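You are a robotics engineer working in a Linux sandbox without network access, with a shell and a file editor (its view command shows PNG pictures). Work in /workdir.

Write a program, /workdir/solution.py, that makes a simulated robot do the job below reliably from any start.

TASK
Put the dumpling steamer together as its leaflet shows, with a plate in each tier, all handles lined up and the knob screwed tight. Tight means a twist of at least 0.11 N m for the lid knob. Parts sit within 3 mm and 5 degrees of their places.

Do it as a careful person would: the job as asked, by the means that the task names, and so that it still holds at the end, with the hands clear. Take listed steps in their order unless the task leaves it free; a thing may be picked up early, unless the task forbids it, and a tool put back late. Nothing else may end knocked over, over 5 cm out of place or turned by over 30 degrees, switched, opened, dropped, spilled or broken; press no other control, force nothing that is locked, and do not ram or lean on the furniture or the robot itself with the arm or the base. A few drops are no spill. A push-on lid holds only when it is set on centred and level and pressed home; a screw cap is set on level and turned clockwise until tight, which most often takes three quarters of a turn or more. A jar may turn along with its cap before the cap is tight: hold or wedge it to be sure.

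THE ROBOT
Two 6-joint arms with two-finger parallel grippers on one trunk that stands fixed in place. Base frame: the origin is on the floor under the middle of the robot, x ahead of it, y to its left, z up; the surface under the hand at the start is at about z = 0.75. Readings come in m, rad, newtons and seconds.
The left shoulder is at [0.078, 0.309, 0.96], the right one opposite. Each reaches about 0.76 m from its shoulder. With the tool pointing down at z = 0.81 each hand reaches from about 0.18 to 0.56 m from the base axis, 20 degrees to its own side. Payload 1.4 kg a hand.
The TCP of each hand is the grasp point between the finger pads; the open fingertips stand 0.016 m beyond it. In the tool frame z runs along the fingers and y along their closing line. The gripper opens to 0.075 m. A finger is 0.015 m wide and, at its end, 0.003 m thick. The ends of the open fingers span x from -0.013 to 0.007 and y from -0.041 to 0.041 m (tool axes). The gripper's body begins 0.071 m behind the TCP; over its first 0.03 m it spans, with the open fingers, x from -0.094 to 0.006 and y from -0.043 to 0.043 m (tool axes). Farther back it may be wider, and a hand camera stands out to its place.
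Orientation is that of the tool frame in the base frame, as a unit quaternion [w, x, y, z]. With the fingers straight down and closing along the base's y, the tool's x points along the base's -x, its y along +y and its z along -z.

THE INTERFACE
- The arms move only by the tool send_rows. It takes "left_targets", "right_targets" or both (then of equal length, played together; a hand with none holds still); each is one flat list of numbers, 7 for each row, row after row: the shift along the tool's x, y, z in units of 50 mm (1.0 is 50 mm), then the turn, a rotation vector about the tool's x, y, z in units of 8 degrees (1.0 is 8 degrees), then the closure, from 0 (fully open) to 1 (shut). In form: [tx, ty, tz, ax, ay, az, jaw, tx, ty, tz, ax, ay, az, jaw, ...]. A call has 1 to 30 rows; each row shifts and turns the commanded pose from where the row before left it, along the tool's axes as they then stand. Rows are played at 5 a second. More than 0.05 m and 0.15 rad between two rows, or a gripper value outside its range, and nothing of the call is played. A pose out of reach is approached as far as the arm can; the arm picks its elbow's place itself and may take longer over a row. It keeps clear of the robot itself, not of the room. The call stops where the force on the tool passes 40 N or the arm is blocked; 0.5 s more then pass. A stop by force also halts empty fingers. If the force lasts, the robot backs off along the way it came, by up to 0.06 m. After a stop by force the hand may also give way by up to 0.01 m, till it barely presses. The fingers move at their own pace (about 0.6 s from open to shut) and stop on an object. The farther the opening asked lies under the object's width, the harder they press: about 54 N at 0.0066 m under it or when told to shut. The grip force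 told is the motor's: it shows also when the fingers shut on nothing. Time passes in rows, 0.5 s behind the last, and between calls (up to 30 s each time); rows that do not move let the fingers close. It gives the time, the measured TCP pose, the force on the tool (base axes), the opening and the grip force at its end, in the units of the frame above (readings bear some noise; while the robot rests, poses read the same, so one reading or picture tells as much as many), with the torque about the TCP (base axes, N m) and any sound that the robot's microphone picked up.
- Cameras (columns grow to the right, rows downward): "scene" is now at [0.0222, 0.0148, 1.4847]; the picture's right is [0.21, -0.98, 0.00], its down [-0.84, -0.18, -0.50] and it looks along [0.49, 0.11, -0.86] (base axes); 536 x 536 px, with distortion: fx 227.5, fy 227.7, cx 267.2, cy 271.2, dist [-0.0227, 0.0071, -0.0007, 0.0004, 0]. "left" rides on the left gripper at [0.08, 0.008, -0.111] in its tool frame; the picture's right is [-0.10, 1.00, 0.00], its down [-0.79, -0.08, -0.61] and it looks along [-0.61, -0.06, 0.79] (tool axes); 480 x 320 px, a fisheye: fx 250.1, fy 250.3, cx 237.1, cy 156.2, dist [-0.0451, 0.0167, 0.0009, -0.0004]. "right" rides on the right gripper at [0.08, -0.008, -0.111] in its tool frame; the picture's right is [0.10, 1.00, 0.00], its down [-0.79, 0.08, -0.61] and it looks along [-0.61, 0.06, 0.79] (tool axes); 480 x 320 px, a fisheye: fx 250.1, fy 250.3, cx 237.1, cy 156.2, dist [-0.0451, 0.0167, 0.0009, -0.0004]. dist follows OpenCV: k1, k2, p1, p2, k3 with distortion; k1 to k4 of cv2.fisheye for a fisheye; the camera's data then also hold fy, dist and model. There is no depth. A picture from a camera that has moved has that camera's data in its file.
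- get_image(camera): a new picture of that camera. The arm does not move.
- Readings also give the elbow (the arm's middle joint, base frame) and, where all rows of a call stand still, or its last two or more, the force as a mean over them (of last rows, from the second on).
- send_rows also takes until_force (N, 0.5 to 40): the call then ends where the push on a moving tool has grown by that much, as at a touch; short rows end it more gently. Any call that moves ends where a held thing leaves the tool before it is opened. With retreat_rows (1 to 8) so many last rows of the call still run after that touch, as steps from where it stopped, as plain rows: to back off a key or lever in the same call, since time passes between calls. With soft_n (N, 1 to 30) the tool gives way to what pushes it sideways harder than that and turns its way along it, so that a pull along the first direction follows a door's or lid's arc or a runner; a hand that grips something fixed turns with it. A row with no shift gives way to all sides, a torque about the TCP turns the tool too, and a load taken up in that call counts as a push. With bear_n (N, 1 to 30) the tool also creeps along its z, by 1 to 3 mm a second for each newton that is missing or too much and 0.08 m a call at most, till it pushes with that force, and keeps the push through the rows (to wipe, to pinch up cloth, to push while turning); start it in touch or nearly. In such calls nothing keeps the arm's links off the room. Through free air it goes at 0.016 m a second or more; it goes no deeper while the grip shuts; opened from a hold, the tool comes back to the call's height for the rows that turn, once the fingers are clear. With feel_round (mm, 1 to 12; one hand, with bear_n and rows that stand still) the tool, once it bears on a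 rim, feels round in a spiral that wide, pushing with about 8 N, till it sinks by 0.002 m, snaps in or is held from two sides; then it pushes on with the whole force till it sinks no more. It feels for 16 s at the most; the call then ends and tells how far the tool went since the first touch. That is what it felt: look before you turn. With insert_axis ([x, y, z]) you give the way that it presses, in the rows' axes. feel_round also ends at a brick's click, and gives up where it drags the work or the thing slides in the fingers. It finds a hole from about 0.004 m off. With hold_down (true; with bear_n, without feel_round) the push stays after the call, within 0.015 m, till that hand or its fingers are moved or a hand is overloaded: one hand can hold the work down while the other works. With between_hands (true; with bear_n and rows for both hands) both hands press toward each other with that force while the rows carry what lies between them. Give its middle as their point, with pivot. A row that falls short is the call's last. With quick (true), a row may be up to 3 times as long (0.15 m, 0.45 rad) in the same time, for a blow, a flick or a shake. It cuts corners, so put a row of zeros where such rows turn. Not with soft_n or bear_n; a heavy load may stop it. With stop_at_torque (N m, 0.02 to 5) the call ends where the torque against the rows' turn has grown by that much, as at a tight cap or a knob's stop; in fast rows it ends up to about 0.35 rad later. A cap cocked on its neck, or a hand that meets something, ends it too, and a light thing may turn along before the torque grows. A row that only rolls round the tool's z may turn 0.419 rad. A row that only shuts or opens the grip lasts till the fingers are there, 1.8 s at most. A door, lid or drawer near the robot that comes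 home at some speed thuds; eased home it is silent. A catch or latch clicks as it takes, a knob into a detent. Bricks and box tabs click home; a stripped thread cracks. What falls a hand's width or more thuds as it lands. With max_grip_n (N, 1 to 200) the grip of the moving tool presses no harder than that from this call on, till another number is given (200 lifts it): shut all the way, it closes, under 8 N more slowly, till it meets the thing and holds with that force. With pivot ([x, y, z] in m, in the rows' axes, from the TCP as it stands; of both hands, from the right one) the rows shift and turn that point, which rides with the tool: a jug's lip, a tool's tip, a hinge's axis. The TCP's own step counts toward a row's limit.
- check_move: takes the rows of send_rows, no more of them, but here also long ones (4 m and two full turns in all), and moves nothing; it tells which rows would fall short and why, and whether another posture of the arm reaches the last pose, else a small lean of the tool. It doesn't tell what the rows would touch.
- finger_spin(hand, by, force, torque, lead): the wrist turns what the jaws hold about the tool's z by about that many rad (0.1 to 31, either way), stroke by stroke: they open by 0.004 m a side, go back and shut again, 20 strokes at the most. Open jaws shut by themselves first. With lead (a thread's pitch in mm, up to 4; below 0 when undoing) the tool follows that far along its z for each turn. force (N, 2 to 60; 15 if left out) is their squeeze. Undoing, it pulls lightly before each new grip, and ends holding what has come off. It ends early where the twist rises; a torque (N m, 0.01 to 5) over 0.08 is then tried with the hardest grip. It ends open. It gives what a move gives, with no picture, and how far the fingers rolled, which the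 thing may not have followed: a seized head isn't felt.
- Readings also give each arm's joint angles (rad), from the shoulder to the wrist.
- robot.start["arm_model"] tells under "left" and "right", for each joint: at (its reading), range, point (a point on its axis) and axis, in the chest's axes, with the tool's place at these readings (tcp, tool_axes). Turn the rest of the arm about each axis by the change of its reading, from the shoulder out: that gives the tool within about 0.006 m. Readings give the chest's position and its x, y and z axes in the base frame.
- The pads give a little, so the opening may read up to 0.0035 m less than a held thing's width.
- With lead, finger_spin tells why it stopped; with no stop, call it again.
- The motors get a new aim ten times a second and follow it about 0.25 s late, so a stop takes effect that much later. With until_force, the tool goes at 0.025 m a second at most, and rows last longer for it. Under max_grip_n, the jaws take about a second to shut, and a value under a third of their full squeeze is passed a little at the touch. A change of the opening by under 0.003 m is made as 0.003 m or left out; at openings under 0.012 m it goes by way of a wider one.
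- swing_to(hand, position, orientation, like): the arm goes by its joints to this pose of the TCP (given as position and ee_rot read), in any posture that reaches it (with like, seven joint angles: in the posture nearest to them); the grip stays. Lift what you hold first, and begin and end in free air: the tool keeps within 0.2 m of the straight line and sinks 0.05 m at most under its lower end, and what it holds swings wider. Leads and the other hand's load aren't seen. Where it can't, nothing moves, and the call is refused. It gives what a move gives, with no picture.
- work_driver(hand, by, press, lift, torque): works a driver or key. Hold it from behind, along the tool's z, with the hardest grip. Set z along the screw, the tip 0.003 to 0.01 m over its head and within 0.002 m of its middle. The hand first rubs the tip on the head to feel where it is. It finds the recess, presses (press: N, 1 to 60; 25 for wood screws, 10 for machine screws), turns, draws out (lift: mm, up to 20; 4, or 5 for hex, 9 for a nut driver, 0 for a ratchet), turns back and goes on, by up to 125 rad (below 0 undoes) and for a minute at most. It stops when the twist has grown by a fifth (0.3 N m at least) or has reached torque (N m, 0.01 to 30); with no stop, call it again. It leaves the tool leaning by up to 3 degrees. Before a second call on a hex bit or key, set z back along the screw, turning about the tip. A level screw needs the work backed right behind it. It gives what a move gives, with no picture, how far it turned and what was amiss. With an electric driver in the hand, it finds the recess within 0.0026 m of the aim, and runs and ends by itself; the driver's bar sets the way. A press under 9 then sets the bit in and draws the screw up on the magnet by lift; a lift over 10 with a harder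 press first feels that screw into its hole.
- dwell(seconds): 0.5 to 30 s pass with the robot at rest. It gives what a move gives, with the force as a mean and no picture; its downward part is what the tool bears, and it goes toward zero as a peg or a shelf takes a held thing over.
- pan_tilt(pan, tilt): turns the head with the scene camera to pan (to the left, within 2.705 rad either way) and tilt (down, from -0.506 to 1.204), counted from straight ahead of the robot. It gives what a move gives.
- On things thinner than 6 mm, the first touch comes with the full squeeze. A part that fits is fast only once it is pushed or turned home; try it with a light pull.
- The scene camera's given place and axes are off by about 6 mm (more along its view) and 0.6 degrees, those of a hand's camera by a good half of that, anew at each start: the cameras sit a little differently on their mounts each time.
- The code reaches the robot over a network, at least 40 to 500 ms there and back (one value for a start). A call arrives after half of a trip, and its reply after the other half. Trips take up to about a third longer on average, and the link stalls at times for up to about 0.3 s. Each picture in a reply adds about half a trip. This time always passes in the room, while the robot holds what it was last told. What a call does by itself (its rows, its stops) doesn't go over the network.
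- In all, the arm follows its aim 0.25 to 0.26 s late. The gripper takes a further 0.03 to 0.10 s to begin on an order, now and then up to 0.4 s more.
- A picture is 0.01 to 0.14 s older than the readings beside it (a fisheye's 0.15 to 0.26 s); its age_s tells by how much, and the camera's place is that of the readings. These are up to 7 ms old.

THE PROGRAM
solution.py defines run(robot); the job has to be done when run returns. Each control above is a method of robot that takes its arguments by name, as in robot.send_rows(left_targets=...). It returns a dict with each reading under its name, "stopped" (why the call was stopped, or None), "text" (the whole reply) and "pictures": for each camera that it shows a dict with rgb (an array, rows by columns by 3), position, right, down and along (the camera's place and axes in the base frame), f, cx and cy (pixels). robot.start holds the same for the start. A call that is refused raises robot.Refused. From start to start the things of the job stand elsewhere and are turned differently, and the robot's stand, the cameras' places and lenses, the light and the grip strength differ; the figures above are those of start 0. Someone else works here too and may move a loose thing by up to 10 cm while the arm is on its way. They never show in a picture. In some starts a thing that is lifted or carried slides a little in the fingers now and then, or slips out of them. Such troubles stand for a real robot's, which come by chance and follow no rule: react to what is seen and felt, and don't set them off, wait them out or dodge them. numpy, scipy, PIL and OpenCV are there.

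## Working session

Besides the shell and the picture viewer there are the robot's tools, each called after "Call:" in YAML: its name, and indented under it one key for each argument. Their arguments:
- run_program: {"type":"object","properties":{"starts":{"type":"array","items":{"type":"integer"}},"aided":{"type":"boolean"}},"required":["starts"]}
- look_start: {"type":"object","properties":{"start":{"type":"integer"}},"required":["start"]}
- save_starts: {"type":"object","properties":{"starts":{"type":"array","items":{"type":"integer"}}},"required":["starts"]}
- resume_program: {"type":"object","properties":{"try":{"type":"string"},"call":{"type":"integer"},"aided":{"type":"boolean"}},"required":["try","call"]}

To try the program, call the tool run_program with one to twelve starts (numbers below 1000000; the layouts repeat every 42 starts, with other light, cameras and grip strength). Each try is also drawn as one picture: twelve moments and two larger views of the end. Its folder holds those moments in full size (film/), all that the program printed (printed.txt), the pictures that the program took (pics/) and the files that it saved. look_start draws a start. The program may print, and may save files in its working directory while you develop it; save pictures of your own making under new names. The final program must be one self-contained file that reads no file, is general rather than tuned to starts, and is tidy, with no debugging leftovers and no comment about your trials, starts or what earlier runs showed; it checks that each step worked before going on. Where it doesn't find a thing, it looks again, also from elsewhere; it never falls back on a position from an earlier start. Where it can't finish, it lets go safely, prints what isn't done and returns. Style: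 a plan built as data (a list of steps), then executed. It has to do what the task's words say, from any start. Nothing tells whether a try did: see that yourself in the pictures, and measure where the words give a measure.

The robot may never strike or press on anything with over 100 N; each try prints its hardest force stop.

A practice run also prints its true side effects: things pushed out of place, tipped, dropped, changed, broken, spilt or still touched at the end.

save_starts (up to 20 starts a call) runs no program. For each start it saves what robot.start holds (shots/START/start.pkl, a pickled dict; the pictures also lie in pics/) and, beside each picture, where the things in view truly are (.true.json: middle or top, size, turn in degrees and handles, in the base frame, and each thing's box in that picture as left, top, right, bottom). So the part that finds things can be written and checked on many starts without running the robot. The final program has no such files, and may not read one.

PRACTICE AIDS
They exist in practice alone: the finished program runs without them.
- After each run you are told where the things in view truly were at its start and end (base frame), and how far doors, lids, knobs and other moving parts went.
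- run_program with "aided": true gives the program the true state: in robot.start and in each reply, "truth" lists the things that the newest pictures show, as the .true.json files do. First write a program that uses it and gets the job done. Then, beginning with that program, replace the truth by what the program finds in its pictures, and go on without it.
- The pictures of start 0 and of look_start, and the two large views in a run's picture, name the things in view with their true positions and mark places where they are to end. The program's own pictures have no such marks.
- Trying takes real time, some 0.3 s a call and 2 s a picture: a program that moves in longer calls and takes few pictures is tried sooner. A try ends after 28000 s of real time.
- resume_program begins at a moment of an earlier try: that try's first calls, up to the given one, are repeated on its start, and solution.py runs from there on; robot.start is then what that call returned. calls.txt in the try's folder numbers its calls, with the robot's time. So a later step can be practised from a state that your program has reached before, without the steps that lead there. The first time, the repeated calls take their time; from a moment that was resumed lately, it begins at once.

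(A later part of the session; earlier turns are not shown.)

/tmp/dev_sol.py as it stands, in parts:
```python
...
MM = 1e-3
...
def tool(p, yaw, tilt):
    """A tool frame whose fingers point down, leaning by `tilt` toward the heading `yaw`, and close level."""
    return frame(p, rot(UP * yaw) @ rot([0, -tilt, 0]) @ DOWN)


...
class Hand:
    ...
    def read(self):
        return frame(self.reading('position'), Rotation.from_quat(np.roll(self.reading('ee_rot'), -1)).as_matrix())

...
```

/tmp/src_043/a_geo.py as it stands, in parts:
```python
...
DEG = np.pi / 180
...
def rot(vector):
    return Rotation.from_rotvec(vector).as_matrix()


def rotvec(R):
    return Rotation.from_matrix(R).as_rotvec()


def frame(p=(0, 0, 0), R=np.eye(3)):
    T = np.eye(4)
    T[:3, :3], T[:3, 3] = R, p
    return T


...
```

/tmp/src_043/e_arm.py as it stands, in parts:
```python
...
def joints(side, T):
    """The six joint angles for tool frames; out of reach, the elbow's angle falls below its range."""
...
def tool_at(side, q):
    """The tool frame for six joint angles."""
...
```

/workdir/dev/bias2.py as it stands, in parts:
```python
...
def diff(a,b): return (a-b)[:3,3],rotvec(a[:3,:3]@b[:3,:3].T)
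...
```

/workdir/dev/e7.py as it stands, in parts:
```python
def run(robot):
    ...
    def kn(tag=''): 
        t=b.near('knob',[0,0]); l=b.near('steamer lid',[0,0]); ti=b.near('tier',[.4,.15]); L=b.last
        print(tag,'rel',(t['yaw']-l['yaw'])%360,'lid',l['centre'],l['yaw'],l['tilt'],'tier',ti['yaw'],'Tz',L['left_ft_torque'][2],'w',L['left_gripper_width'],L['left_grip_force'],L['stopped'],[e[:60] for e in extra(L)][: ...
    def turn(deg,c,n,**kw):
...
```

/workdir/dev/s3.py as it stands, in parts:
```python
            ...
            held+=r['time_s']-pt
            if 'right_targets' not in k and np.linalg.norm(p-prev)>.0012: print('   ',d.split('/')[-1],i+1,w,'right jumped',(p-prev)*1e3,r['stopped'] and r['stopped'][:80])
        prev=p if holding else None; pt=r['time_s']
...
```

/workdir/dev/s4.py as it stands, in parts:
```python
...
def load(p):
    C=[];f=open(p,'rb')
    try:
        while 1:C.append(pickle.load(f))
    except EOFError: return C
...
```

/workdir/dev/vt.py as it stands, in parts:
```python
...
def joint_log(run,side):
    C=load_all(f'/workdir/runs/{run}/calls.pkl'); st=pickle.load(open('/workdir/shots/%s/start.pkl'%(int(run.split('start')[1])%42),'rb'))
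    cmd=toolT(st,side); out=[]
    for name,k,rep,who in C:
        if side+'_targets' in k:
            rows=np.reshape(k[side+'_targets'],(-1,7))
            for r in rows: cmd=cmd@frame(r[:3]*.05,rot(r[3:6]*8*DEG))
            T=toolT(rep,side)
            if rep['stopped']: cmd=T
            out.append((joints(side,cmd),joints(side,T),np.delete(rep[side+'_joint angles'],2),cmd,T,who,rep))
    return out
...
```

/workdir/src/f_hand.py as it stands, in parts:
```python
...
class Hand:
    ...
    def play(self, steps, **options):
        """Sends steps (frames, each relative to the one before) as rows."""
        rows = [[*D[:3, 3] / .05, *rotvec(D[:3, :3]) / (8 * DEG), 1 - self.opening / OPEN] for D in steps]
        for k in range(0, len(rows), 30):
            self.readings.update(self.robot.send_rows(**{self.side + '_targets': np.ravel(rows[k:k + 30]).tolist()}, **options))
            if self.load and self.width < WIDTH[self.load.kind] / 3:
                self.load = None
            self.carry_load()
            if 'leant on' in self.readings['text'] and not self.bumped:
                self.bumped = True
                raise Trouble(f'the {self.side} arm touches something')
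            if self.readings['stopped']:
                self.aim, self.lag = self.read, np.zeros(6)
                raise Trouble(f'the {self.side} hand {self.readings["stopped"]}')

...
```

```bash
cd /workdir; cat dev/s5.py; cat dev/s9.py; cat src/e_arm.py | head -170
```

```text
import pickle,numpy as np,glob,sys
np.set_printoptions(precision=1,suppress=True,linewidth=200,floatmode='fixed')
exec(open('dev/s4.py').read().split('from collections')[0])
d='/workdir/runs/'+sys.argv[1]; a,b=int(sys.argv[2]),int(sys.argv[3])
C=load(d+'/calls.pkl'); p0=None
for i,(n,k,r,w) in enumerate(C):
    if not a<=i+1<=b: continue
    if n=='get_image':
        s=stack(r['truth']) or {}; c=np.array(s[('pot',4)]['centre']) if s else 0
        print(i+1,'   ',' '.join(f"{k[0][0]}({(t['centre'][0]-c[0])*1e3:.0f},{(t['centre'][1]-c[1])*1e3:.0f};{t['yaw']:.0f})" for k,t in sorted(s.items(),key=lambda x:x[0][1])))
        continue
    p=np.array(r['right_position'])*1e3
    if p0 is None: p0=p
    print(i+1,f"{r['time_s']:.0f}",w[:22].ljust(22),'R',p-p0,'F',np.array(r['right_contact_force']),'L F',np.array(r['left_contact_force']),f"w {r['left_gripper_width']*1e3:.0f}")
import pickle,numpy as np,glob,sys
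from collections import Counter
np.set_printoptions(precision=0,suppress=True,linewidth=200)
exec(open('dev/s4.py').read().split('def stack')[0])
N={'steamer tier':'t','steamer lid':'l','perforated plate':'p','steamer pot':'P'}
T=Counter();E=Counter()
for d in sorted(sum([glob.glob(f'/workdir/runs/{r}*') for r in sys.argv[1:]],[])):
    if d.endswith(('047_start35','045_start28','046_start28')): continue
    try: C=load(d+'/calls.pkl')
    except Exception: continue
    prev=None;pt=None;ev=0
    for i,(n,k,r,w) in enumerate(C):
        if 'truth' not in r or 'right_gripper_width' not in r: continue
        tr=[t for t in r['truth'] if t['name'] in N]; pot=[t for t in tr if t['name']=='steamer pot']
        if not pot: prev=None; continue
        c=np.array(pot[0]['centre'])
        if prev:
            seated=[t for t in prev if np.hypot(*(t['centre']-c)[:2])<.012 and t['tilt']<=1 and min(abs(t['centre'][2]-z) for z in {'t':(.836,.878,.92),'l':(.958,),'p':(.836,.878,.92),'P':(.785,)}[N[t['name']]])<.0015]
            lid=any(t['name']=='steamer lid' for t in seated)
            R=r['right_grip_force']>8 and abs(r['right_gripper_width']-.0355)<.003; L=r['left_grip_force']>8 and abs(r['left_gripper_width']-.031)<.002
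            ph=('lid ' if lid else 'open ')+('Rclamp' if R else '')+('Lknob' if L and lid else '')+('centre' if 'centre' in w or 'creep' in w else '')
            T[ph]+=r['time_s']-pt; out=[]
            for t in seated:
                m=[u for u in tr if u['name']==t['name']]
                if not m: continue
                u=min(m,key=lambda u:np.linalg.norm(np.array(u['centre'])-t['centre'])); dp=(np.array(u['centre'])-t['centre'])*1e3; dy=(u['yaw']-t['yaw']+90)%180-90
                if np.linalg.norm(dp)>30 and t['name']!='steamer lid': continue
                mv='align' in w or 'creep' in w or 'centre' in w or 'stroke' in w and 'move' in w or 'fit_in' in w or 'release' in w or 'jaws' in w
                if abs(dp[2])>(1.5 if t['name']!='perforated plate' else 4) or (abs(dy)>=3 and not mv) or (abs(dy)>=8 and 'align' not in w and 'jaws<hold' not in w): out.append(f"{N[t['name']]}{t['centre'][2]*1e3:.0f} {dy:.0f}° {dp}")
            if out and ev<6: print(d.split('/')[-1],i+1,f'[{ph}]',w[:34],'; '.join(out)[:110]); E[ph]+=1; ev+=1
        prev=tr;pt=r['time_s']
print({k:(round(v),E[k]) for k,v in T.items()})


# ---------------------------------------------------------------- reach and room of an arm

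SIGN = {'left': 1, 'right': -1}
JOINT_LOW = np.array([-2.58, -1.535, .035, -1.535, .035, -2.059])
JOINT_HIGH = np.array([3.02, 2.059, 3.054, 1.535, 3.106, 2.059])
SHOULDER = np.array([.06, .3, .96])
UPPER_ARM, FOREARM, CRANK = .264, np.hypot(.245, .06), np.arctan2(.06, .245)
ARM_RADIUS = .045
DOWN = np.diag([-1., 1., -1.])
TRUNK = np.array([.165, .44, .865])    # the arms keep out of what lies behind, within and below this corner


class Room:
    """What limits the arms sideways: a wall on the table's right, and low things beyond its left edge."""
    wall = -.44    # until it is measured
    table_width, beyond_height = 1.2, .08

    @classmethod
    def distance(cls, points):
        y, z = points[..., 1] - cls.wall, points[..., 2] - TABLE
        return np.minimum(y, np.maximum(cls.table_width - y, z - cls.beyond_height))


def tool(p, yaw, tilt):
    """A tool frame whose fingers point down, leaning by `tilt` toward the heading `yaw`, and close level."""
    return frame(p, rot(UP * yaw) @ rot([0, -tilt, 0]) @ DOWN)


def joints(side, T):
    """The six joint angles for tool frames; out of reach, the elbow's angle falls below its range."""
    sign, R = SIGN[side], T[..., :3, :3]
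    wrist = T[..., :3, 3] + R @ WRIST - SHOULDER * [1, sign, 1]
    swing = np.arctan2(wrist[..., 1], wrist[..., 0])
    out = np.stack([np.cos(swing), np.sin(swing), 0 * swing], -1)
    axes = np.stack([out, np.cross(UP, out), 0 * out + UP], -2) @ R @ DOWN
    pitch = np.arctan2(axes[..., 0, 2], axes[..., 2, 2])
    ahead = np.hypot(wrist[..., 0], wrist[..., 1]) - .02 + .074 * np.sin(pitch)
    above = wrist[..., 2] + .074 * np.cos(pitch)
    stretch = (ahead ** 2 + above ** 2 - UPPER_ARM ** 2 - FOREARM ** 2) / (2 * UPPER_ARM * FOREARM)
    bend = np.arccos(np.clip(stretch, -1, 1))
    shoulder = np.arctan2(ahead, above) - np.arctan2(FOREARM * np.sin(bend), UPPER_ARM + FOREARM * np.cos(bend))
    elbow = bend + CRANK + 2 * np.minimum(1 - stretch, 0)
    return np.stack([-sign * swing, shoulder, elbow, pitch - shoulder - elbow + np.pi,
                     np.pi / 2 - sign * np.arcsin(np.clip(axes[..., 1, 2], -1, 1)),
                     sign * np.arctan2(axes[..., 1, 0], axes[..., 1, 1])], -1)


def tool_at(side, q):
    """The tool frame for six joint angles."""
    sign = SIGN[side]
    T = level(SHOULDER * [1, sign, 1], -sign * q[0])
    for offset, turn in (((.02, 0, 0), (0, q[1], 0)), (UP * UPPER_ARM, (0, q[2] - CRANK, 0)),
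                         (UP * FOREARM, (0, q[3] + CRANK - np.pi, 0)), (UP * -.074, (sign * (q[4] - np.pi / 2), 0, 0))):
        T = T @ frame(offset, rot(turn))
    return T @ frame(R=rot(UP * sign * q[5]) @ DOWN) @ frame(-WRIST)


def joint_room(side, T):
    """For tool frames: the least room (rad) that any joint has left; a nearly straight elbow counts double."""
    q = joints(side, T)
    return np.minimum(np.minimum(q - JOINT_LOW, JOINT_HIGH - q).min(-1), (q[..., 2] - CRANK - .3) / 2)


def along_arm(side, T, upper, fore):
    """For tool frames: the points that lie these shares along the upper arm and along the forearm."""
    swing, shoulder, elbow = np.moveaxis(joints(side, T)[..., None, :3], -1, 0)
    ahead = .02 + upper * UPPER_ARM * np.sin(shoulder) + fore * FOREARM * np.sin(shoulder + elbow - CRANK)
    above = upper * UPPER_ARM * np.cos(shoulder) + fore * FOREARM * np.cos(shoulder + elbow - CRANK)
    return (np.stack([ahead * np.cos(swing), -ahead * np.sin(swing), above], -1) + SHOULDER) * [1, SIGN[side], 1]


def forearm(side, T):
    """For tool frames: the middles of balls that cover the forearm and the motor that stands out ahead of the wrist."""
    points, wrist = along_arm(side, T, 1, np.linspace(0, 1, 5)), apply(T, WRIST[None])
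    link = points[..., -1:, :] - wrist
    across = np.cross(UP, (points[..., -1:, :] - SHOULDER * [1, SIGN[side], 1]))
    ahead = unit(np.cross(across, link))
    return np.concatenate([points, wrist + .065 * ahead, wrist + .045 * ahead + .6 * link], -2)


def from_body(side, frames, points):
    """How far points, a set for each tool frame, stay from the robot's trunk, column, shoulder and upper arm."""
    box = np.moveaxis(points * [1, SIGN[side], 1] - TRUNK, -1, 0)
    shoulder, elbow = np.split(along_arm(side, frames, np.array([0, 1]), 0), 2, 1)
    share = np.clip(((points - shoulder) * (elbow - shoulder)).sum(-1, keepdims=True) / UPPER_ARM ** 2, 0, 1)
    return np.min([np.linalg.norm(np.maximum(box, 0), axis=0) + np.minimum(box.max(0), 0),
                   np.linalg.norm(points[..., :2], axis=-1) - .02,
                   np.linalg.norm(points - SHOULDER * [1, SIGN[side], 1] + UP * .02, axis=-1) - .07,
                   np.linalg.norm(points - shoulder - share * (elbow - shoulder), axis=-1) - ARM_RADIUS], 0)


@lru_cache
def hand_balls(opening_mm):
    """The hand as balls in the tool's frame: x, y, z, radius."""
    sections = np.array(FINGER)[::-1]
    balls = [(x, 0 + y, -86, 20) for x in (-78, -44, -10) for y in (-28, 28)]
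    balls += [(-44, 0, -125, 38), (-44, 0, -166, 42), (80, 0, -111, 24), (92, 0, -127, 20), (40, 0, -115, 14)]
    for z in (16.5, 12, 7, 2, -4, -10, -17, -24, -35, -47, -59, -71):
        x0, x1, thick = (np.interp(z, sections[:, 0], sections[:, i]) for i in (1, 2, 3))
        balls += [(x, side * (opening_mm / 2 + y), z, 0)
                  for side in (1, -1) for x in np.linspace(x0, x1, 3) for y in (0, thick)]
    return np.array(balls) * MM


def clearance(side, frames, opening, parts, load=None, floor=TABLE + BOARD, balls=None):
    """For each tool frame: how far hand, forearm and load stay from the parts, the room, the robot and given balls."""
    own = hand_balls(round(opening / MM))
    if load is not None:
        own = np.vstack([own, np.c_[load, np.zeros(len(load))]])
    points = np.concatenate([apply(frames, own[:, :3]), forearm(side, frames)], 1)
    radii = np.r_[own[:, 3], [ARM_RADIUS] * (points.shape[1] - len(own))]
    room = np.minimum(points[..., 2] - floor, Room.distance(points)) - radii
    room[:, :len(own)] = np.minimum(room[:, :len(own)], from_body(side, frames, points[:, :len(own)]) - own[:, 3])
    bulky = radii + .025 * (radii > .03)    # wrist and forearm give the parts a wider berth
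    for part in parts:
        near = np.linalg.norm(points - part.p - UP * .03, axis=-1) - bulky < .14
        if near.any():
            distance = part.shape.distance(apply(inverse(part.T), points[near])) - np.broadcast_to(bulky, near.shape)[near]
            room[near] = np.minimum(room[near], distance)
    if balls is not None:
        room = np.minimum(room, (np.linalg.norm(points[:, :, None] - balls[:, :3], axis=-1) - balls[:, 3]).min(-1) - radii)
    return room.min(1)


def sweep(way, step=.012, turn=5 * DEG):
    """Frames close together along a way of frames."""
    out = [way[0][None]]
    for A, B in zip(way, way[1:]):
        n = int(np.max(np.divide(gap(A, B), (step, turn)))) + 1
        out.append(between(A, B, np.arange(1, n + 1) / n))
    return np.concatenate(out)


def route(side, start, goal, room_at, wanted=.02):
    """The shortest of many tried ways from start to goal that is in reach and keeps clear, or None."""
    ends = np.array([start, goal])
    reach, (room_start, room_goal) = min(.04, joint_room(side, ends).min() - .02), room_at(ends)
    random = np.random.default_rng(0)
    tries = [(np.array([0, 0, up]), np.array([0, 0, up + rise]), 0, 1)
             for rise in [(start - goal)[2, 3]] for up in max(0, -rise) + np.arange(0, .16, .02)]
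    for size in np.linspace(.02, .2, 250):
        a, b = random.normal(0, size / 2, (2, 3)) + UP * size / 2
        tries.append((a, b, *np.sort(random.choice([0, 0, .3, .7, 1, 1], 2))))
    ways = []
    for a, b, *shares in tries:
        vias = between(start, goal, shares)
        vias[:, :3, 3] = start[:3, 3] + a, goal[:3, 3] + b
        way = np.array([start, *vias, goal])
        ways.append((np.linalg.norm(np.diff(way[:, :3, 3], axis=0), axis=1).sum() + vias[:, 2, 3].max(), way))
    for way in [ends] + [way for _, way in sorted(ways, key=lambda way: way[0])]:
        if joint_room(side, way).min() < reach:
            continue
        frames = sweep(way)
        if joint_room(side, frames).min() < reach:
            continue
        from_start, from_goal = (np.linalg.norm(frames[:, :3, 3] - T[:3, 3], axis=1) for T in ends)
        least = np.minimum(wanted, np.minimum(room_start + from_start / 4, room_goal + from_goal / 4) - 2 * MM)
        if all((room_at(frames[k::4]) >= least[k::4]).all() for k in range(min(4, len(frames)))):
            return list(way[1:])
    return None
```

```bash
cd /workdir; for d in runs/03[6-9]_*; do awk '/STEP screw/{f=1} f' $d/trace.txt | grep "CENTRE\|TROUBLE" | grep -v "torque grew" | sed "s/^/$(basename $d) /" | cut -c1-330; done | head -50; ls /tmp/src_* -d
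```

```text
037_start18 1282.4 c683 CENTRE t(1,0) t(0,2) t(2,1) l(2,0) k(2,0) pot [0.421, 0.154] -> t(1,-1) t(3,-2) t(3,-2) l(3,-2) k(3,-2) pot [0.421, 0.154] | t(1,-1;1) t(3,-2;1) t(3,-2;-1) l(3,-2;0) k(3,-2;-47) pot [0.421, 0.154] -92.0
037_start29 1021.1 c624 TROUBLE the left camera does not find the knob look<read_knob<approach_knob
037_start29 1074.1 c653 TROUBLE the left camera does not find the knob look<read_knob<approach_knob
037_start29 1117.9 c675 TROUBLE the left camera does not find the knob look<read_knob<approach_knob
037_start29 1165.9 c701 TROUBLE the left camera does not find the knob look<read_knob<approach_knob
037_start29 1207.2 c720 TROUBLE the left camera does not find the knob look<read_knob<approach_knob
037_start36 1121.1 c685 TROUBLE the left hand stopped in row 25 (left hand): the force on the tool passed its limit at 40 N (the readings are from after the stop); the commanded pose is now the measured one play<move<stroke
037_start36 1339.8 c829 CENTRE t(2,0) t(3,1) t(4,1) l(6,1) k(6,1) pot [0.531, 0.166] -> t(2,1) t(3,2) t(3,3) l(4,4) k(4,4) pot [0.531, 0.166] | t(2,1;-1) t(3,2;-2) t(3,3;-3) l(4,4;-2) k(4,4;-12) pot [0.531, 0.166] -91.0
037_start7 1351.8 c715 CENTRE t(-1,-2) t(-1,-1) t(-1,-3) l(0,-3) k(0,-3) pot [0.46, 0.11] -> t(0,-2) t(-1,-1) t(0,-2) l(0,-1) k(0,-1) pot [0.46, 0.11] | t(0,-2;1) t(-1,-1;-1) t(0,-2;-1) l(0,-1;-1) k(0,-1;71) pot [0.46, 0.11] -79.0
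039_start22 1281.5 c755 TROUBLE the left hand stopped in row 2 (left hand): the force on the tool passed its limit at 40 N (the readings are from after the stop); the commanded pose is now the measured one play<move<creep
039_start22 1612.2 c943 CENTRE t(1,2) t(3,1) t(4,0) l(4,1) k(4,1) pot [0.521, 0.063] -> t(1,1) t(3,1) t(4,0) l(4,1) k(4,1) pot [0.521, 0.063] | t(1,1;1) t(3,1;0) t(4,0;-1) l(4,1;0) k(4,1;-7) pot [0.521, 0.063] -88.0
039_start29 1390.0 c802 CENTRE t(1,-1) t(3,-1) t(3,0) l(3,-1) k(3,-1) pot [0.525, 0.114] -> t(1,0) t(2,0) t(3,0) l(3,2) k(3,2) pot [0.525, 0.114] | t(1,0;-1) t(2,0;-1) t(3,0;0) l(3,2;1) k(3,2;45) pot [0.525, 0.114] -93.0
039_start32 1258.9 c746 CENTRE t(0,-2) t(1,-3) t(2,-1) l(3,-2) k(3,-2) pot [0.425, 0.119] -> t(1,-2) t(1,-3) t(1,-3) l(1,-2) k(1,-2) pot [0.425, 0.119] | t(1,-2;0) t(1,-3;-3) t(1,-3;-1) l(1,-2;-1) k(1,-2;15) pot [0.425, 0.119] -90.0
039_start38 1368.4 c678 CENTRE t(0,-1) t(0,1) t(0,-1) l(1,-1) k(1,-1) pot [0.477, 0.163] -> t(0,-1) t(0,-2) t(-1,-1) l(0,-1) k(0,-1) pot [0.477, 0.163] | t(0,-1;0) t(0,-2;0) t(-1,-1;-1) l(0,-1;-1) k(0,-1;6) pot [0.477, 0.163] -89.0
/tmp/src_039
/tmp/src_043
```

```bash
cd /workdir; awk '/STEP screw/{f=1} f' runs/048_start22/trace.txt | grep "STEP\|STROKE\|KNOB\|STACK\|TROUBLE" | cut -c1-170 | head -100
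```

```text
 828.2 c475 STEP screw the knob tight
 836.3 c480     STACK est t(0.1,-1.0;-0.0) t(0.5,-1.3;0.4) t(-0.1,-0.3;0.0) l(1.2,0.4;1.0) TRUE t(0,-2;0) t(0,-2;1) t(-1,-1;1) l(1,-1;1) k(1,-1;-5) pot [0.529, 0.069] -90
 866.0 c492 STROKEPLAN 5 29.99999999999999 [-10.0 -50.0]
 869.5 c495 KNOB 34.3 screwed 0 TRUE knob z 36 rel yaw 174 lid [0.529, 0.068, 0.958] yaw -90.0 tilt 0
 871.9 c497 KNOB 34.4 screwed 0 TRUE knob z 36 rel yaw 174 lid [0.529, 0.068, 0.958] yaw -90.0 tilt 0
 875.0 c499 KNOB 34.6 screwed 0 TRUE knob z 36 rel yaw 174 lid [0.529, 0.068, 0.958] yaw -90.0 tilt 0
 877.9 c501 KNOB 34.8 screwed 0 TRUE knob z 36 rel yaw 174 lid [0.529, 0.068, 0.958] yaw -90.0 tilt 0
 880.5 c503 KNOB 34.9 screwed 0 TRUE knob z 36 rel yaw 174 lid [0.529, 0.068, 0.958] yaw -90.0 tilt 0
 889.9 c508 STROKE 40 False
 892.6 c510 KNOB 34.6 screwed 40 TRUE knob z 36 rel yaw 136 lid [0.53, 0.067, 0.958] yaw -91.0 tilt 0
 900.9 c514 STROKE 39 False
 903.4 c516 KNOB 34.5 screwed 79 TRUE knob z 36 rel yaw 98 lid [0.53, 0.065, 0.958] yaw -92.0 tilt 0
 913.2 c521 STROKE 39 False
 915.7 c523 KNOB 34.6 screwed 117 TRUE knob z 36 rel yaw 59 lid [0.531, 0.064, 0.958] yaw -92.0 tilt 0
 925.5 c528 STROKE 38 False
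 927.9 c530 KNOB 34.2 screwed 156 TRUE knob z 36 rel yaw 21 lid [0.53, 0.064, 0.958] yaw -92.0 tilt 0
 937.0 c534 STROKE 39 False
 939.5 c536 KNOB 34.2 screwed 195 TRUE knob z 36 rel yaw 341 lid [0.529, 0.064, 0.958] yaw -91.0 tilt 0
 948.7 c540 STROKE 39 False
 951.2 c542 KNOB 34.1 screwed 234 TRUE knob z 35 rel yaw 303 lid [0.53, 0.063, 0.958] yaw -92.0 tilt 0
 960.6 c547 STROKE 39 False
 963.1 c549 KNOB 33.9 screwed 273 TRUE knob z 35 rel yaw 265 lid [0.531, 0.064, 0.958] yaw -93.0 tilt 0
 972.5 c554 STROKE 39 False
 975.0 c556 KNOB 33.9 screwed 311 TRUE knob z 35 rel yaw 227 lid [0.531, 0.063, 0.958] yaw -93.0 tilt 0
 984.5 c561 STROKE 39 False
 987.0 c563 KNOB 33.6 screwed 350 TRUE knob z 35 rel yaw 189 lid [0.531, 0.063, 0.958] yaw -93.0 tilt 0
 996.4 c568 STROKE 39 False
 998.9 c570 KNOB 33.6 screwed 389 TRUE knob z 35 rel yaw 150 lid [0.531, 0.062, 0.958] yaw -93.0 tilt 0
1008.3 c575 STROKE 39 False
1010.8 c577 KNOB 33.6 screwed 427 TRUE knob z 35 rel yaw 111 lid [0.53, 0.062, 0.958] yaw -92.0 tilt 0
1018.1 c580 STROKE 38 False
1020.6 c582 KNOB 33.4 screwed 465 TRUE knob z 35 rel yaw 72 lid [0.529, 0.062, 0.958] yaw -91.0 tilt 0
1030.1 c587 STROKE 39 False
1032.6 c589 KNOB 33.4 screwed 504 TRUE knob z 35 rel yaw 34 lid [0.53, 0.062, 0.958] yaw -92.0 tilt 0
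1040.9 c593 STROKE 39 False
1043.4 c595 KNOB 33.3 screwed 543 TRUE knob z 35 rel yaw 355 lid [0.53, 0.061, 0.958] yaw -92.0 tilt 0
1051.8 c599 STROKE 39 False
1054.2 c601 KNOB 33.2 screwed 582 TRUE knob z 35 rel yaw 317 lid [0.531, 0.062, 0.958] yaw -92.0 tilt 0
1064.3 c606 STROKE 38 False
1066.8 c608 KNOB 32.8 screwed 620 TRUE knob z 34 rel yaw 278 lid [0.53, 0.061, 0.958] yaw -92.0 tilt 0
1075.1 c612 STROKE 39 False
1077.6 c614 KNOB 33.0 screwed 660 TRUE knob z 34 rel yaw 240 lid [0.53, 0.061, 0.958] yaw -92.0 tilt 0
1087.0 c619 STROKE 39 False
1089.5 c621 KNOB 32.7 screwed 698 TRUE knob z 34 rel yaw 201 lid [0.53, 0.061, 0.958] yaw -92.0 tilt 0
1098.8 c625 STROKE 39 False
1101.2 c627 KNOB 32.9 screwed 737 TRUE knob z 34 rel yaw 162 lid [0.53, 0.062, 0.958] yaw -92.0 tilt 0
1110.1 c631 STROKE 39 False
1112.5 c633 KNOB 32.7 screwed 776 TRUE knob z 34 rel yaw 123 lid [0.531, 0.062, 0.958] yaw -92.0 tilt 0
1122.0 c638 STROKE 38 False
1124.5 c640 KNOB 32.4 screwed 814 TRUE knob z 34 rel yaw 85 lid [0.531, 0.061, 0.958] yaw -92.0 tilt 0
1132.3 c643 STROKE 38 False
1134.8 c645 KNOB 32.3 screwed 852 TRUE knob z 34 rel yaw 46 lid [0.529, 0.061, 0.958] yaw -91.0 tilt 0
1143.5 c649 STROKE 39 False
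1146.0 c651 KNOB 32.1 screwed 891 TRUE knob z 34 rel yaw 8 lid [0.53, 0.061, 0.958] yaw -92.0 tilt 0
1155.9 c656 STROKE 39 False
1158.3 c658 KNOB 32.1 screwed 930 TRUE knob z 34 rel yaw 329 lid [0.53, 0.061, 0.958] yaw -92.0 tilt 0
1168.1 c663 STROKE 39 False
1170.6 c665 KNOB 31.9 screwed 969 TRUE knob z 33 rel yaw 290 lid [0.53, 0.061, 0.958] yaw -92.0 tilt 0
1178.6 c668 STROKE 39 False
1181.0 c670 KNOB 32.0 screwed 1009 TRUE knob z 33 rel yaw 250 lid [0.53, 0.061, 0.958] yaw -92.0 tilt 0
1189.4 c674 STROKE 39 False
1191.9 c676 KNOB 31.8 screwed 1047 TRUE knob z 33 rel yaw 212 lid [0.53, 0.061, 0.958] yaw -92.0 tilt 0
1200.7 c680 STROKE 39 False
1203.1 c682 KNOB 31.7 screwed 1087 TRUE knob z 33 rel yaw 173 lid [0.531, 0.061, 0.958] yaw -92.0 tilt 0
1212.7 c686 STROKE 39 False
1215.2 c688 KNOB 31.5 screwed 1126 TRUE knob z 33 rel yaw 134 lid [0.53, 0.061, 0.958] yaw -92.0 tilt 0
1224.7 c693 STROKE 39 False
1227.1 c695 KNOB 31.3 screwed 1165 TRUE knob z 33 rel yaw 95 lid [0.53, 0.061, 0.958] yaw -92.0 tilt 0
1237.0 c700 STROKE 39 False
1239.5 c702 KNOB 31.3 screwed 1204 TRUE knob z 33 rel yaw 55 lid [0.53, 0.061, 0.958] yaw -91.0 tilt 0
1247.5 c705 STROKE 39 False
1250.0 c707 KNOB 31.2 screwed 1243 TRUE knob z 33 rel yaw 16 lid [0.53, 0.061, 0.958] yaw -91.0 tilt 0
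1259.0 c712 STROKE 39 False
1261.5 c714 KNOB 31.1 screwed 1282 TRUE knob z 33 rel yaw 338 lid [0.53, 0.06, 0.958] yaw -91.0 tilt 0
1271.0 c719 STROKE 39 False
1273.5 c721 KNOB 31.0 screwed 1320 TRUE knob z 32 rel yaw 300 lid [0.53, 0.06, 0.958] yaw -92.0 tilt 0
1286.2 c725 STROKE 39 False
1288.7 c727 KNOB 30.8 screwed 1359 TRUE knob z 32 rel yaw 261 lid [0.531, 0.061, 0.958] yaw -92.0 tilt 0
1301.0 c731 STROKE 39 False
1303.5 c733 KNOB 30.8 screwed 1398 TRUE knob z 32 rel yaw 221 lid [0.529, 0.062, 0.958] yaw -91.0 tilt 0
1319.1 c738 STROKE 38 False
1321.6 c740 KNOB 30.5 screwed 1436 TRUE knob z 32 rel yaw 185 lid [0.532, 0.061, 0.958] yaw -93.0 tilt 0
1330.4 c744 TROUBLE the left hand stopped in row 10 (left hand): the torque grew by the amount asked; the commanded pose is now the measured one play<move<stroke
1331.5 c745 STROKE 13 True
1333.0 c747 KNOB 30.5 screwed 1449 TRUE knob z 32 rel yaw 174 lid [0.534, 0.065, 0.958] yaw -95.0 tilt 0
1340.3 c751 TROUBLE the left hand stopped in row 6 (left hand): the torque grew by the amount asked; the commanded pose is now the measured one play<move<stroke
1341.3 c752 STROKE 7 True
1342.6 c754 KNOB 30.6 screwed 1456 TRUE knob z 32 rel yaw 174 lid [0.536, 0.067, 0.958] yaw -98.0 tilt 0
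1349.1 c758 TROUBLE the left hand stopped in row 3 (left hand): the torque grew by the amount asked; the commanded pose is now the measured one play<move<stroke
1350.1 c759 STROKE 2 True
1355.6 c762 STEP straighten the stack
1361.2 c767     STACK est t(1.2,-0.2;-1.2) t(3.2,-0.9;-3.1) t(4.0,-0.2;-6.3) l(5.3,-0.7;-7.5) TRUE t(1,-1;-1) t(3,-1;-3) t(4,-1;-7) l(6,-2;-8) k(6,-2;-14) pot [0.53, 0.06
1389.2 c778     STACK est t(1.2,-0.2;-1.0) t(2.2,-0.8;-1.1) t(4.1,-0.5;-4.4) l(5.7,-1.1;-5.3) TRUE t(1,-1;-1) t(2,0;-1) t(4,-1;-4) l(5,-1;-6) k(5,-1;-11) pot [0.53, 0.068
1395.7 c781     STACK est t(1.3,-0.3;-1.1) t(2.2,-0.8;-0.9) t(4.2,-0.5;-4.3) l(5.4,-1.1;-4.2) TRUE t(1,-1;-1) t(2,0;-1) t(4,0;-4) l(5,-1;-5) k(5,-1;-11) pot [0.53, 0.068]
1402.6 c784     STACK est t(1.2,-0.4;-1.2) t(0.8,-1.0;-0.6) t(3.0,-0.7;-4.2) l(4.3,-1.4;-4.9) TRUE t(1,-1;-1) t(1,0;0) t(2,0;-4) l(4,-1;-5) k(4,-1;-11) pot [0.53, 0.068] 
1409.1 c787     STACK est t(1.2,-0.3;-1.3) t(0.8,-1.0;-0.6) t(3.0,-0.7;-4.3) l(4.6,-1.5;-5.1) TRUE t(1,-1;-1) t(1,0;0) t(2,0;-4) l(4,-1;-5) k(4,-1;-11) pot [0.53, 0.068] 
1420.4 c792     STACK est t(1.2,0.1;-1.1) t(1.2,-0.1;-0.2) t(2.9,0.0;-3.6) l(4.5,-0.4;-4.8) TRUE t(1,-1;-1) t(1,0;0) t(2,0;-4) l(4,-1;-5) k(4,-1;-11) pot [0.53, 0.068] -9
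1447.1 c803     STACK est t(1.0,-0.3;-1.5) t(0.6,-0.1;-0.2) t(0.9,-0.6;-1.4) l(2.8,-0.7;-1.2) TRUE t(1,-1;-1) t(1,0;0) t(1,0;0) l(2,-1;-2) k(2,-1;-7) pot [0.53, 0.068] -9
1453.6 c806     STACK est t(0.9,-0.1;-1.2) t(0.4,0.0;-0.6) t(0.7,-0.4;-1.1) l(2.4,-0.9;-1.7) TRUE t(1,-1;-1) t(1,0;0) t(1,0;0) l(2,-1;-1) k(2,-1;-7) pot [0.53, 0.068] -91
1460.1 c809     STACK est t(1.0,-0.2;-1.0) t(0.3,0.5;-0.6) t(-0.5,0.3;1.1) l(0.7,-1.0;-0.8) TRUE t(1,-1;-1) t(1,0;0) t(-1,0;1) l(-3,-1;2) k(-3,-1;-4) pot [0.53, 0.068] -9
```

```bash
cd /workdir; awk '/c579 KNOB/{f=1} f' runs/048_start28/trace.txt | head -48 | cut -c1-220; grep -A400 "STEP screw" runs/048_start22/trace.txt | grep "bias\|KNOB" | cut -c1-140 | sed -n '10,70p' | awk 'NR%4<2'
```

```text
1090.0 c579 KNOB 30.8 screwed 1289 TRUE knob z 33 rel yaw 155 lid [0.429, 0.115, 0.958] yaw -93.0 tilt 0
1091.7 c580 left reach<stroke n1 to [421 116 996] off [ 1.1  0.4 -0.2] 0.3 F [-2.4  1.9 -0.8] Tz -0.04 
1093.7 c581 left jaws 0 -> 30.9 24.1
1111.3 c583 left stroke<screw_knob n11 to [427 123 995] off [ 2.7 -1.1  0.8] 0.6 F [-2.2  0.8 -0.7] Tz 0.01 
1112.4 c584 left jaws 54 -> 54.1 0.1
1112.4 c584 STROKE 107 False
1117.6 c585 left screw_knob<attempt n11 to [420 117 996] off [-0.3  1.3 -0.3] 0.6 F [ 7.6 -5.2  4.2] Tz 0.08 
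1117.6 c586   pic123 look<read_knob<screw_knob q 0.64 (49+93) moved 2.0 0.6 knob err [-4.1  3.6 -1.2] yaw 0.0 tilt 0.0/0 [0.5s]
1117.6 c586     bias [-5.8  5.3 -1.0] [2.8 0.7 1.7]
1117.6 c586     bias [-5.8  5.3 -1.1] [2.8 0.7 1.7]
1117.6 c586 KNOB 30.7 screwed 1396 TRUE knob z 32 rel yaw 48 lid [0.429, 0.115, 0.958] yaw -93.0 tilt 0
1119.4 c587 left reach<stroke n1 to [420 115 995] off [-0.0 -1.4 -0.4] 0.4 F [ 3.3 -3.1  1.7] Tz 0.01 
1120.5 c588 left reach<stroke n1 to [420 117 995] off [-0.3  1.4 -0.5] 0.3 F [ 1.8 -1.9  0.8] Tz 0.09 
1122.5 c589 left jaws 0 -> 30.9 23.3
1133.4 c590   TEXT ['stopped in row 29 (left hand): the torque grew by the amount asked; the commanded pose is now the measured one']
1133.4 c590 TROUBLE the left hand stopped in row 29 (left hand): the torque grew by the amount asked; the commanded pose is now the measured one play<move<stroke
1134.4 c591 left jaws 54 -> 54.1 0.0
1134.4 c591 STROKE 53 True
1137.5 c592 left screw_knob<attempt n6 to [420 117 995] off [-0.4  0.5 -0.8] 0.2 F [-2.7  2.3 -1.5] Tz 0.00 
1137.5 c593   pic124 look<read_knob<screw_knob q 0.70 (46+90) moved 1.1 2.9 knob err [-7.1  2.6 -1.3] yaw 0.0 tilt 0.0/0 [0.5s]
1137.5 c593     bias [-6.9  5.1 -0.9] [2.5 0.5 4.5]
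1137.5 c593     bias [-6.9  5.1 -1.0] [2.6 0.4 4.6]
1137.5 c593 KNOB 30.6 screwed 1449 TRUE knob z 32 rel yaw 359 lid [0.432, 0.116, 0.958] yaw -96.0 tilt 0
1139.2 c594 left reach<stroke n1 to [420 116 996] off [ 0.1 -0.3  0.3] 0.2 F [-2.3  1.4 -0.3] Tz 0.00 
1141.2 c595 left jaws 0 -> 30.7 22.9
1142.4 c596   TEXT ['stopped in row 3 (left hand): the torque grew by the amount asked; the commanded pose is now the measured one']
1142.4 c596 TROUBLE the left hand stopped in row 3 (left hand): the torque grew by the amount asked; the commanded pose is now the measured one play<move<stroke
1143.4 c597 left jaws 54 -> 53.8 0.0
1143.4 c597 STROKE 1 True
1145.6 c598 left screw_knob<attempt n2 to [ 412  113 1046] off [ 1.0  0.7 -0.5] 0.4 F [-1.4  2.7 -2.5] Tz -0.03 
1146.8 c599 right jaws 75 -> 74.6 0.0
1148.8 c600 right unhold<screw_knob n1 to [420 -20 956] off [0.6 0.0 1.9] 0.8 F [ 2.2  0.9 -0.9] Tz -0.04 
1148.8 c600 DONE screw the knob tight
1148.8 c600 STEP straighten the stack
1149.8 c601 left jaws 75 -> 74.9 0.1
1152.3 c602 left travel<stand_by n1 to [ 244  184 1028] off [-0.8 -0.4 -1.5] 0.3 F [ 1.1 -0.7  0.7] Tz 0.04 
1154.6 c603 right travel<stand_by n1 to [ 356  -62 1030] off [ 0.4 -1.8 -0.2] 0.2 F [-0.5  0.2 -0.7] Tz 0.06 
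1154.6 c604   pic125 look<inspect<line_up q 0.52 (330+129) moved 2.7 1.3 knob err [-6.1  2.6 -1.4] yaw 0.0 tilt 0.0/0 [2.2s]
1154.6 c604     bias [-1.5  8.9 -2.3] [ 2.6 -0.4 -1.0]
1154.6 c605   pic126 look<inspect<line_up q 0.45 (304+133) moved 4.9 1.7 knob err [-6.1  2.6 -1.4] yaw 0.0 tilt 0.0/0 [2.3s]
1154.6 c605     bias [-9.5  9.8  7.4] [ 0.9 -5.6  2.0]
1154.6 c605     bias [0.1 7.6 1.7] [ 2.9  0.4 -0.9]
1154.6 c605     bias [-7.6  8.7  9.0] [ 1.0 -4.7  1.5]
1154.6 c605     STACK est t(1.7,0.8;-0.8) t(3.2,-0.1;-1.4) t(4.7,0.1;-6.0) l(5.0,0.3;-6.6) TRUE t(1,0;-1) t(3,0;-1) t(4,-1;-6) l(5,-1;-7) k(5,-1;-8) pot [0.426, 0.117] -90.0
1167.8 c606 right travel<hold n1 to [421 -20 869] off [-0.9  2.7 -1.5] 0.3 F [ 0.4 -0.4  3.6] Tz -0.04 
1167.8 c607   pic127 look<hold<align q 0.60 (280+149) moved 3.7 1.1 knob err [-3.3  1.7 -1.4] yaw 0.0 tilt 0.0/0 [2.0s]
1167.8 c607     bias [-11.3   3.1   9.6] [ 0.0 -5.7  0.2]
1171.3 c608 right reach<hold n1 to [425  -1 866] off [2.4 0.1 2.8] 0.4 F [ 6.4  0.3 -1.4] Tz 0.10 
 869.5 c495     bias [-14.8   4.7 -16.7] [4.1 3.8 0.2]
 871.9 c497     bias [-13.6   3.8 -16.3] [4.2 4.0 0.3]
 871.9 c497 KNOB 34.4 screwed 0 TRUE knob z 36 rel yaw 174 lid [0.529, 0.068, 0.958] yaw -90.0 tilt 0
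 875.0 c499 KNOB 34.6 screwed 0 TRUE knob z 36 rel yaw 174 lid [0.529, 0.068, 0.958] yaw -90.0 tilt 0
 877.9 c501     bias [ -4.9   2.4 -14.2] [4.4 3.6 0.3]
 880.5 c503     bias [ -4.2   2.9 -12.1] [4.5 3.6 0.3]
 880.5 c503     bias [ -4.2   2.9 -12.0] [4.4 3.7 0.3]
 892.6 c510     bias [ -5.2   4.7 -11.2] [4.4 3.4 2.0]
 892.6 c510 KNOB 34.6 screwed 40 TRUE knob z 36 rel yaw 136 lid [0.53, 0.067, 0.958] yaw -91.0 tilt 0
 903.4 c516 KNOB 34.5 screwed 79 TRUE knob z 36 rel yaw 98 lid [0.53, 0.065, 0.958] yaw -92.0 tilt 0
 915.7 c523     bias [ -5.8   6.7 -11.9] [4.6 3.9 3.0]
 927.9 c530     bias [ -5.4   6.8 -12.3] [4.5 4.0 2.9]
 927.9 c530     bias [ -5.6   6.8 -12.5] [4.5 3.8 2.7]
 939.5 c536     bias [ -4.5   6.9 -12.4] [4.6 3.6 2.1]
 939.5 c536 KNOB 34.2 screwed 195 TRUE knob z 36 rel yaw 341 lid [0.529, 0.064, 0.958] yaw -91.0 tilt 0
 951.2 c542 KNOB 34.1 screwed 234 TRUE knob z 35 rel yaw 303 lid [0.53, 0.063, 0.958] yaw -92.0 tilt 0
 963.1 c549     bias [ -5.9   7.5 -11.8] [4.5 3.8 3.2]
 975.0 c556     bias [ -6.3   7.9 -11.9] [4.4 3.9 3.4]
 975.0 c556     bias [ -6.3   7.9 -11.9] [4.4 3.9 3.4]
 987.0 c563     bias [ -6.0   8.1 -12.1] [4.6 3.9 3.4]
 987.0 c563 KNOB 33.6 screwed 350 TRUE knob z 35 rel yaw 189 lid [0.531, 0.063, 0.958] yaw -93.0 tilt 0
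 998.9 c570 KNOB 33.6 screwed 389 TRUE knob z 35 rel yaw 150 lid [0.531, 0.062, 0.958] yaw -93.0 tilt 0
1010.8 c577     bias [ -5.0   8.9 -12.2] [4.6 3.8 3.2]
1020.6 c582     bias [ -3.7   8.9 -12.6] [4.6 3.9 2.1]
1020.6 c582     bias [ -3.9   9.0 -12.7] [4.6 3.8 1.9]
1032.6 c589     bias [ -4.5  10.0 -12.6] [4.6 3.9 2.8]
1032.6 c589 KNOB 33.4 screwed 504 TRUE knob z 35 rel yaw 34 lid [0.53, 0.062, 0.958] yaw -92.0 tilt 0
1043.4 c595 KNOB 33.3 screwed 543 TRUE knob z 35 rel yaw 355 lid [0.53, 0.061, 0.958] yaw -92.0 tilt 0
1054.2 c601     bias [ -5.3   9.6 -12.1] [4.5 3.9 3.3]
1066.8 c608     bias [ -5.4   9.8 -11.7] [4.6 3.9 2.8]
1066.8 c608     bias [ -5.5   9.8 -12.0] [4.7 3.7 2.7]
```

```bash
cd /workdir; cat dev/s4.py | head -20; cat src/a_geo.py | sed -n 1,118p
```

```text
import pickle,numpy as np,glob,sys
np.set_printoptions(precision=1,suppress=True,linewidth=200)
def load(p):
    C=[];f=open(p,'rb')
    try:
        while 1:C.append(pickle.load(f))
    except EOFError: return C
def stack(tr):
    pot=[t for t in tr if t['name']=='steamer pot']
    if not pot: return None
    c=np.array(pot[0]['centre'])
    on=[t for t in tr if t['name'] in('steamer tier','steamer lid','perforated plate') and np.linalg.norm((t['centre']-c)[:2])<.02]
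    return {(t['name'][-4:].strip(),round((t['centre'][2]-.7)/.021)):t for t in on+pot}
from collections import Counter
T=Counter();N=Counter()
for d in sorted(sum([glob.glob(f'/workdir/runs/{r}*') for r in sys.argv[1:]],[])):
    try: C=load(d+'/calls.pkl')
    except Exception: continue
    prev=None;ws=[];pt=0
    for i,(n,k,r,w) in enumerate(C):
import itertools
from collections import Counter
from dataclasses import dataclass, field
from functools import cached_property, lru_cache

import cv2
import numpy as np
from scipy.spatial.transform import Rotation

MM = 1e-3
DEG = np.pi / 180
UP = np.array([0., 0., 1.])


# ---------------------------------------------------------------- geometry

def rot(vector):
    return Rotation.from_rotvec(vector).as_matrix()


def rotvec(R):
    return Rotation.from_matrix(R).as_rotvec()


def frame(p=(0, 0, 0), R=np.eye(3)):
    T = np.eye(4)
    T[:3, :3], T[:3, 3] = R, p
    return T


def level(p, yaw=0.):
    return frame(p, rot(UP * yaw))


def inverse(T):
    return frame(-T[:3, :3].T @ T[:3, 3], T[:3, :3].T)


def apply(T, points):
    """Points carried by a frame, or by each of several frames."""
    return np.asarray(points) @ np.swapaxes(T[..., :3, :3], -1, -2) + (T[:3, 3] if T.ndim == 2 else T[..., None, :3, 3])


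def shifted(T, step):
    T = T.copy()
    T[..., :3, 3] += step
    return T


def turned(T, vector, centre):
    R = rot(vector)
    return frame(centre + R @ (T[:3, 3] - centre), R @ T[:3, :3])


def between(A, B, shares):
    """Frames on the straight way from A to B."""
    shares = np.asarray(shares, float)[:, None]
    T = np.tile(A, (len(shares), 1, 1))
    T[:, :3, :3] = rot(shares * rotvec(B[:3, :3] @ A[:3, :3].T)) @ A[:3, :3]
    return shifted(T, shares * (B - A)[:3, 3])


def gap(A, B):
    """The distance and the angle between two frames."""
    return np.linalg.norm((B - A)[:3, 3]), np.arccos(np.clip(((A[:3, :3] * B[:3, :3]).sum() - 1) / 2, -1, 1))


def miss(A, B):
    """The distance between two frames, with their difference in height counting half."""
    return np.linalg.norm((B - A)[:3, 3] * [1, 1, .5])


def span(A, B):
    """One measure of how far two frames lie apart."""
    return np.dot(gap(A, B), (1, .1))


def unit(v):
    return v / (np.linalg.norm(v, axis=-1, keepdims=True) + 1e-12)


def heading(angle):
    return np.array([np.cos(angle), np.sin(angle), 0.])


def yaw_of(T):
    return np.arctan2(T[1, 0] - T[0, 1], T[0, 0] + T[1, 1])


def tilt_of(T):
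    return np.arccos(np.clip(T[2, 2], -1, 1))


def wrap(angle, period=2 * np.pi):
    return (angle + period / 2) % period - period / 2


def apart(A, B):
    """Level distance between two frames."""
    return np.linalg.norm(A[:2, 3] - B[:2, 3])


def ring(r, z, n=72):
    a = np.arange(n) * 2 * np.pi / n
    return np.stack([r * np.cos(a), r * np.sin(a), np.full(n, z)], -1)


def lathe(profile, n=32):
    """Points of a turned body; the profile is (radius, height) in mm."""
    return np.vstack([ring(r, z, n) for r, z in profile]) * MM


def rounded_box(centre, half, radius):
    """Points of a box with rounded edges, given in mm."""
    corners = np.array(list(itertools.product((-1, 1), repeat=3)))
    bulge = unit(np.array(list(itertools.product((0, .5, 1), repeat=3)))[1:])
    points = corners[:, None] * (np.array(half) - radius + radius * bulge)
    return (points.reshape(-1, 3) + centre) * MM
```

```bash
cd /workdir; cat src/a_geo.py src/b_shapes.py src/c_vision.py src/d_scene.py src/e_arm.py > /tmp/lib.py; cat > dev/s10.py <<'E'
exec(open('/tmp/lib.py').read())
import pickle,sys
np.set_printoptions(precision=2,suppress=True,linewidth=200)
exec(open('dev/s4.py').read().split('def stack')[0].replace('np.set_print','#'))
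def jac(side,q):
    T=tool_at(side,q); J=[]
    for e in np.eye(6)*1e-5:
        U=tool_at(side,q+e); J.append(np.r_[(U-T)[:3,3],rotvec(U[:3,:3]@T[:3,:3].T)]/1e-5)
    return np.array(J).T
for run in sys.argv[1:]:
  C=load(f'runs/{run}/calls.pkl')
  for side in ('left','right'):
    rd=lambda r:frame(r[side+'_position'],Rotation.from_quat(np.roll(r[side+'_ee_rot'],-1)).as_matrix())
    cmd=rd(C[0][2]); X=[];Y=[];Q=[]
    for n,k,r,w in C:
        if n!='send_rows' or side+'_targets' not in k: continue
        for row in np.reshape(k[side+'_targets'],(-1,7)): cmd=cmd@frame(row[:3]*.05,rot(row[3:6]*8*DEG))
        if r['stopped']: cmd=rd(r)
        q=joints(side,rd(r)); X.append(joints(side,cmd)-q); Q.append(q)
        Y.append(-jac(side,q).T@np.r_[r[side+'_contact_force'],r[side+'_ft_torque']])
    X,Y,Q=map(np.array,(X,Y,Q)); ok=np.abs(np.diff(Q,axis=0)).max(1)<.15
    dX,dY=np.diff(X,axis=0)[ok],np.diff(Y,axis=0)[ok]
    print(run,side,len(dX),'kp',(dX*dY).sum(0)/(dX*dX).sum(0),'corr',np.array([np.corrcoef(dX[:,j],dY[:,j])[0,1] for j in range(6)]),'tau sd',Y.std(0))
E
python dev/s10.py 048_start28 048_start22 048_start33
```

```text
048_start28 left 225 kp [58.5  -5.8  85.4   1.9   7.74  8.39] corr [ 0.56 -0.06  0.51  0.02  0.29  0.33] tau sd [0.34 0.53 1.07 0.78 0.15 0.1 ]
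048_start28 right 181 kp [ 55.83 -28.16  50.66  26.5   -2.22   5.11] corr [ 0.43 -0.28  0.31  0.16 -0.04  0.26] tau sd [0.41 0.75 1.36 1.05 0.19 0.08]
048_start22 left 294 kp [51.87 -5.9  58.18  9.2   2.14  6.79] corr [ 0.37 -0.04  0.25  0.08  0.09  0.28] tau sd [0.36 0.83 1.48 1.23 0.12 0.1 ]
048_start22 right 191 kp [ 51.64 -25.19  98.99   8.44   6.03   6.94] corr [ 0.35 -0.33  0.57  0.06  0.12  0.33] tau sd [0.52 0.63 1.25 0.95 0.19 0.09]
048_start33 left 198 kp [49.39 -2.06 94.33 22.94  7.67  6.83] corr [ 0.62 -0.03  0.61  0.28  0.33  0.38] tau sd [0.25 0.44 0.94 0.64 0.12 0.09]
048_start33 right 183 kp [ 75.87 -27.76  97.87  23.84   5.45   7.62] corr [ 0.64 -0.39  0.62  0.21  0.15  0.56] tau sd [0.43 0.54 1.13 0.81 0.17 0.08]
```

```bash
cd /workdir; cat > /tmp/t.py <<'E'
exec(open('/tmp/lib.py').read())
np.set_printoptions(precision=2,suppress=True,linewidth=200)
exec('def jac'+open('dev/s10.py').read().split('def jac')[1].split('for run')[0])
K=np.array([80,80,80,40,10,10.])
for p,tilt,yaws in (((.426,.117,.995),25,(30,-25,-80)),((.352,.101,.995),20,(20,-35,-90)),((.529,.069,.995),30,(-10,-50))):
  for y in yaws:
    T=tool(p,y*DEG,tilt*DEG); q=joints('left',T); J=jac('left',q); C=J@np.diag(1/K)@J.T
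    d=C@np.array([0,0,-10,0,0,0]); S=np.linalg.inv(C); f=S@np.array([0,0,-.01,0,0,0])
    S3=np.linalg.inv(C[:3,:3])
    print(p,y,'10N down:',d[:3]/MM,d[3:]/DEG,'| 10mm down: wrench',f,'| pinned',S3@[0,0,-.01], '| lateral N/mm',np.linalg.eigvalsh(np.linalg.inv(C[:2,:2]))/1e3)
E
python /tmp/t.py
```

```text
(0.426, 0.117, 0.995) 30 10N down: [ -8.5   -0.03 -29.67] [ 1.41  5.26 -0.33] | 10mm down: wrench [-23.76  18.73 -26.61  -4.6   -8.63  -2.51] | pinned [ 1.36 -0.32 -3.76] | lateral N/mm [0.2  0.47]
(0.426, 0.117, 0.995) -25 10N down: [ -9.4    4.57 -32.14] [ 2.62  5.3  -0.02] | 10mm down: wrench [-18.99   9.67 -21.87  -3.58  -7.16  -0.06] | pinned [ 1.76 -0.86 -3.75] | lateral N/mm [0.2 0.5]
(0.426, 0.117, 0.995) -80 10N down: [ -5.41   6.79 -29.9 ] [3.34 4.36 0.35] | 10mm down: wrench [-28.09   7.61 -25.97  -4.08  -8.63   2.35] | pinned [ 1.12 -0.92 -3.76] | lateral N/mm [0.2  0.47]
(0.352, 0.101, 0.995) 20 10N down: [ -7.35   2.76 -23.59] [ 2.21  4.19 -0.14] | 10mm down: wrench [-14.18  13.98 -22.09  -4.12  -5.58  -1.26] | pinned [ 1.49 -0.73 -4.79] | lateral N/mm [0.22 0.45]
(0.352, 0.101, 0.995) -35 10N down: [ -7.63   5.23 -25.  ] [2.86 4.18 0.  ] | 10mm down: wrench [-14.03   9.5  -20.81  -3.67  -5.39   0.02] | pinned [ 1.74 -1.19 -4.78] | lateral N/mm [0.22 0.48]
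(0.352, 0.101, 0.995) -90 10N down: [ -5.17   5.81 -23.52] [3.09 3.57 0.14] | 10mm down: wrench [-18.36   8.11 -22.16  -3.69  -5.9    1.29] | pinned [ 1.2  -1.11 -4.79] | lateral N/mm [0.22 0.45]
(0.529, 0.069, 0.995) -10 10N down: [ -8.37   2.15 -45.98] [ 2.73  6.48 -0.33] | 10mm down: wrench [-103.15   58.25  -75.26  -15.34  -32.16   -3.49] | pinned [ 1.15 -0.46 -2.41] | lateral N/mm [0.16 0.6 ]
(0.529, 0.069, 0.995) -50 10N down: [ -5.91   5.8  -45.47] [3.63 5.94 0.46] | 10mm down: wrench [-143.3    56.77  -96.47  -20.77  -40.49    6.48] | pinned [ 0.98 -0.63 -2.41] | lateral N/mm [0.16 0.6 ]
```

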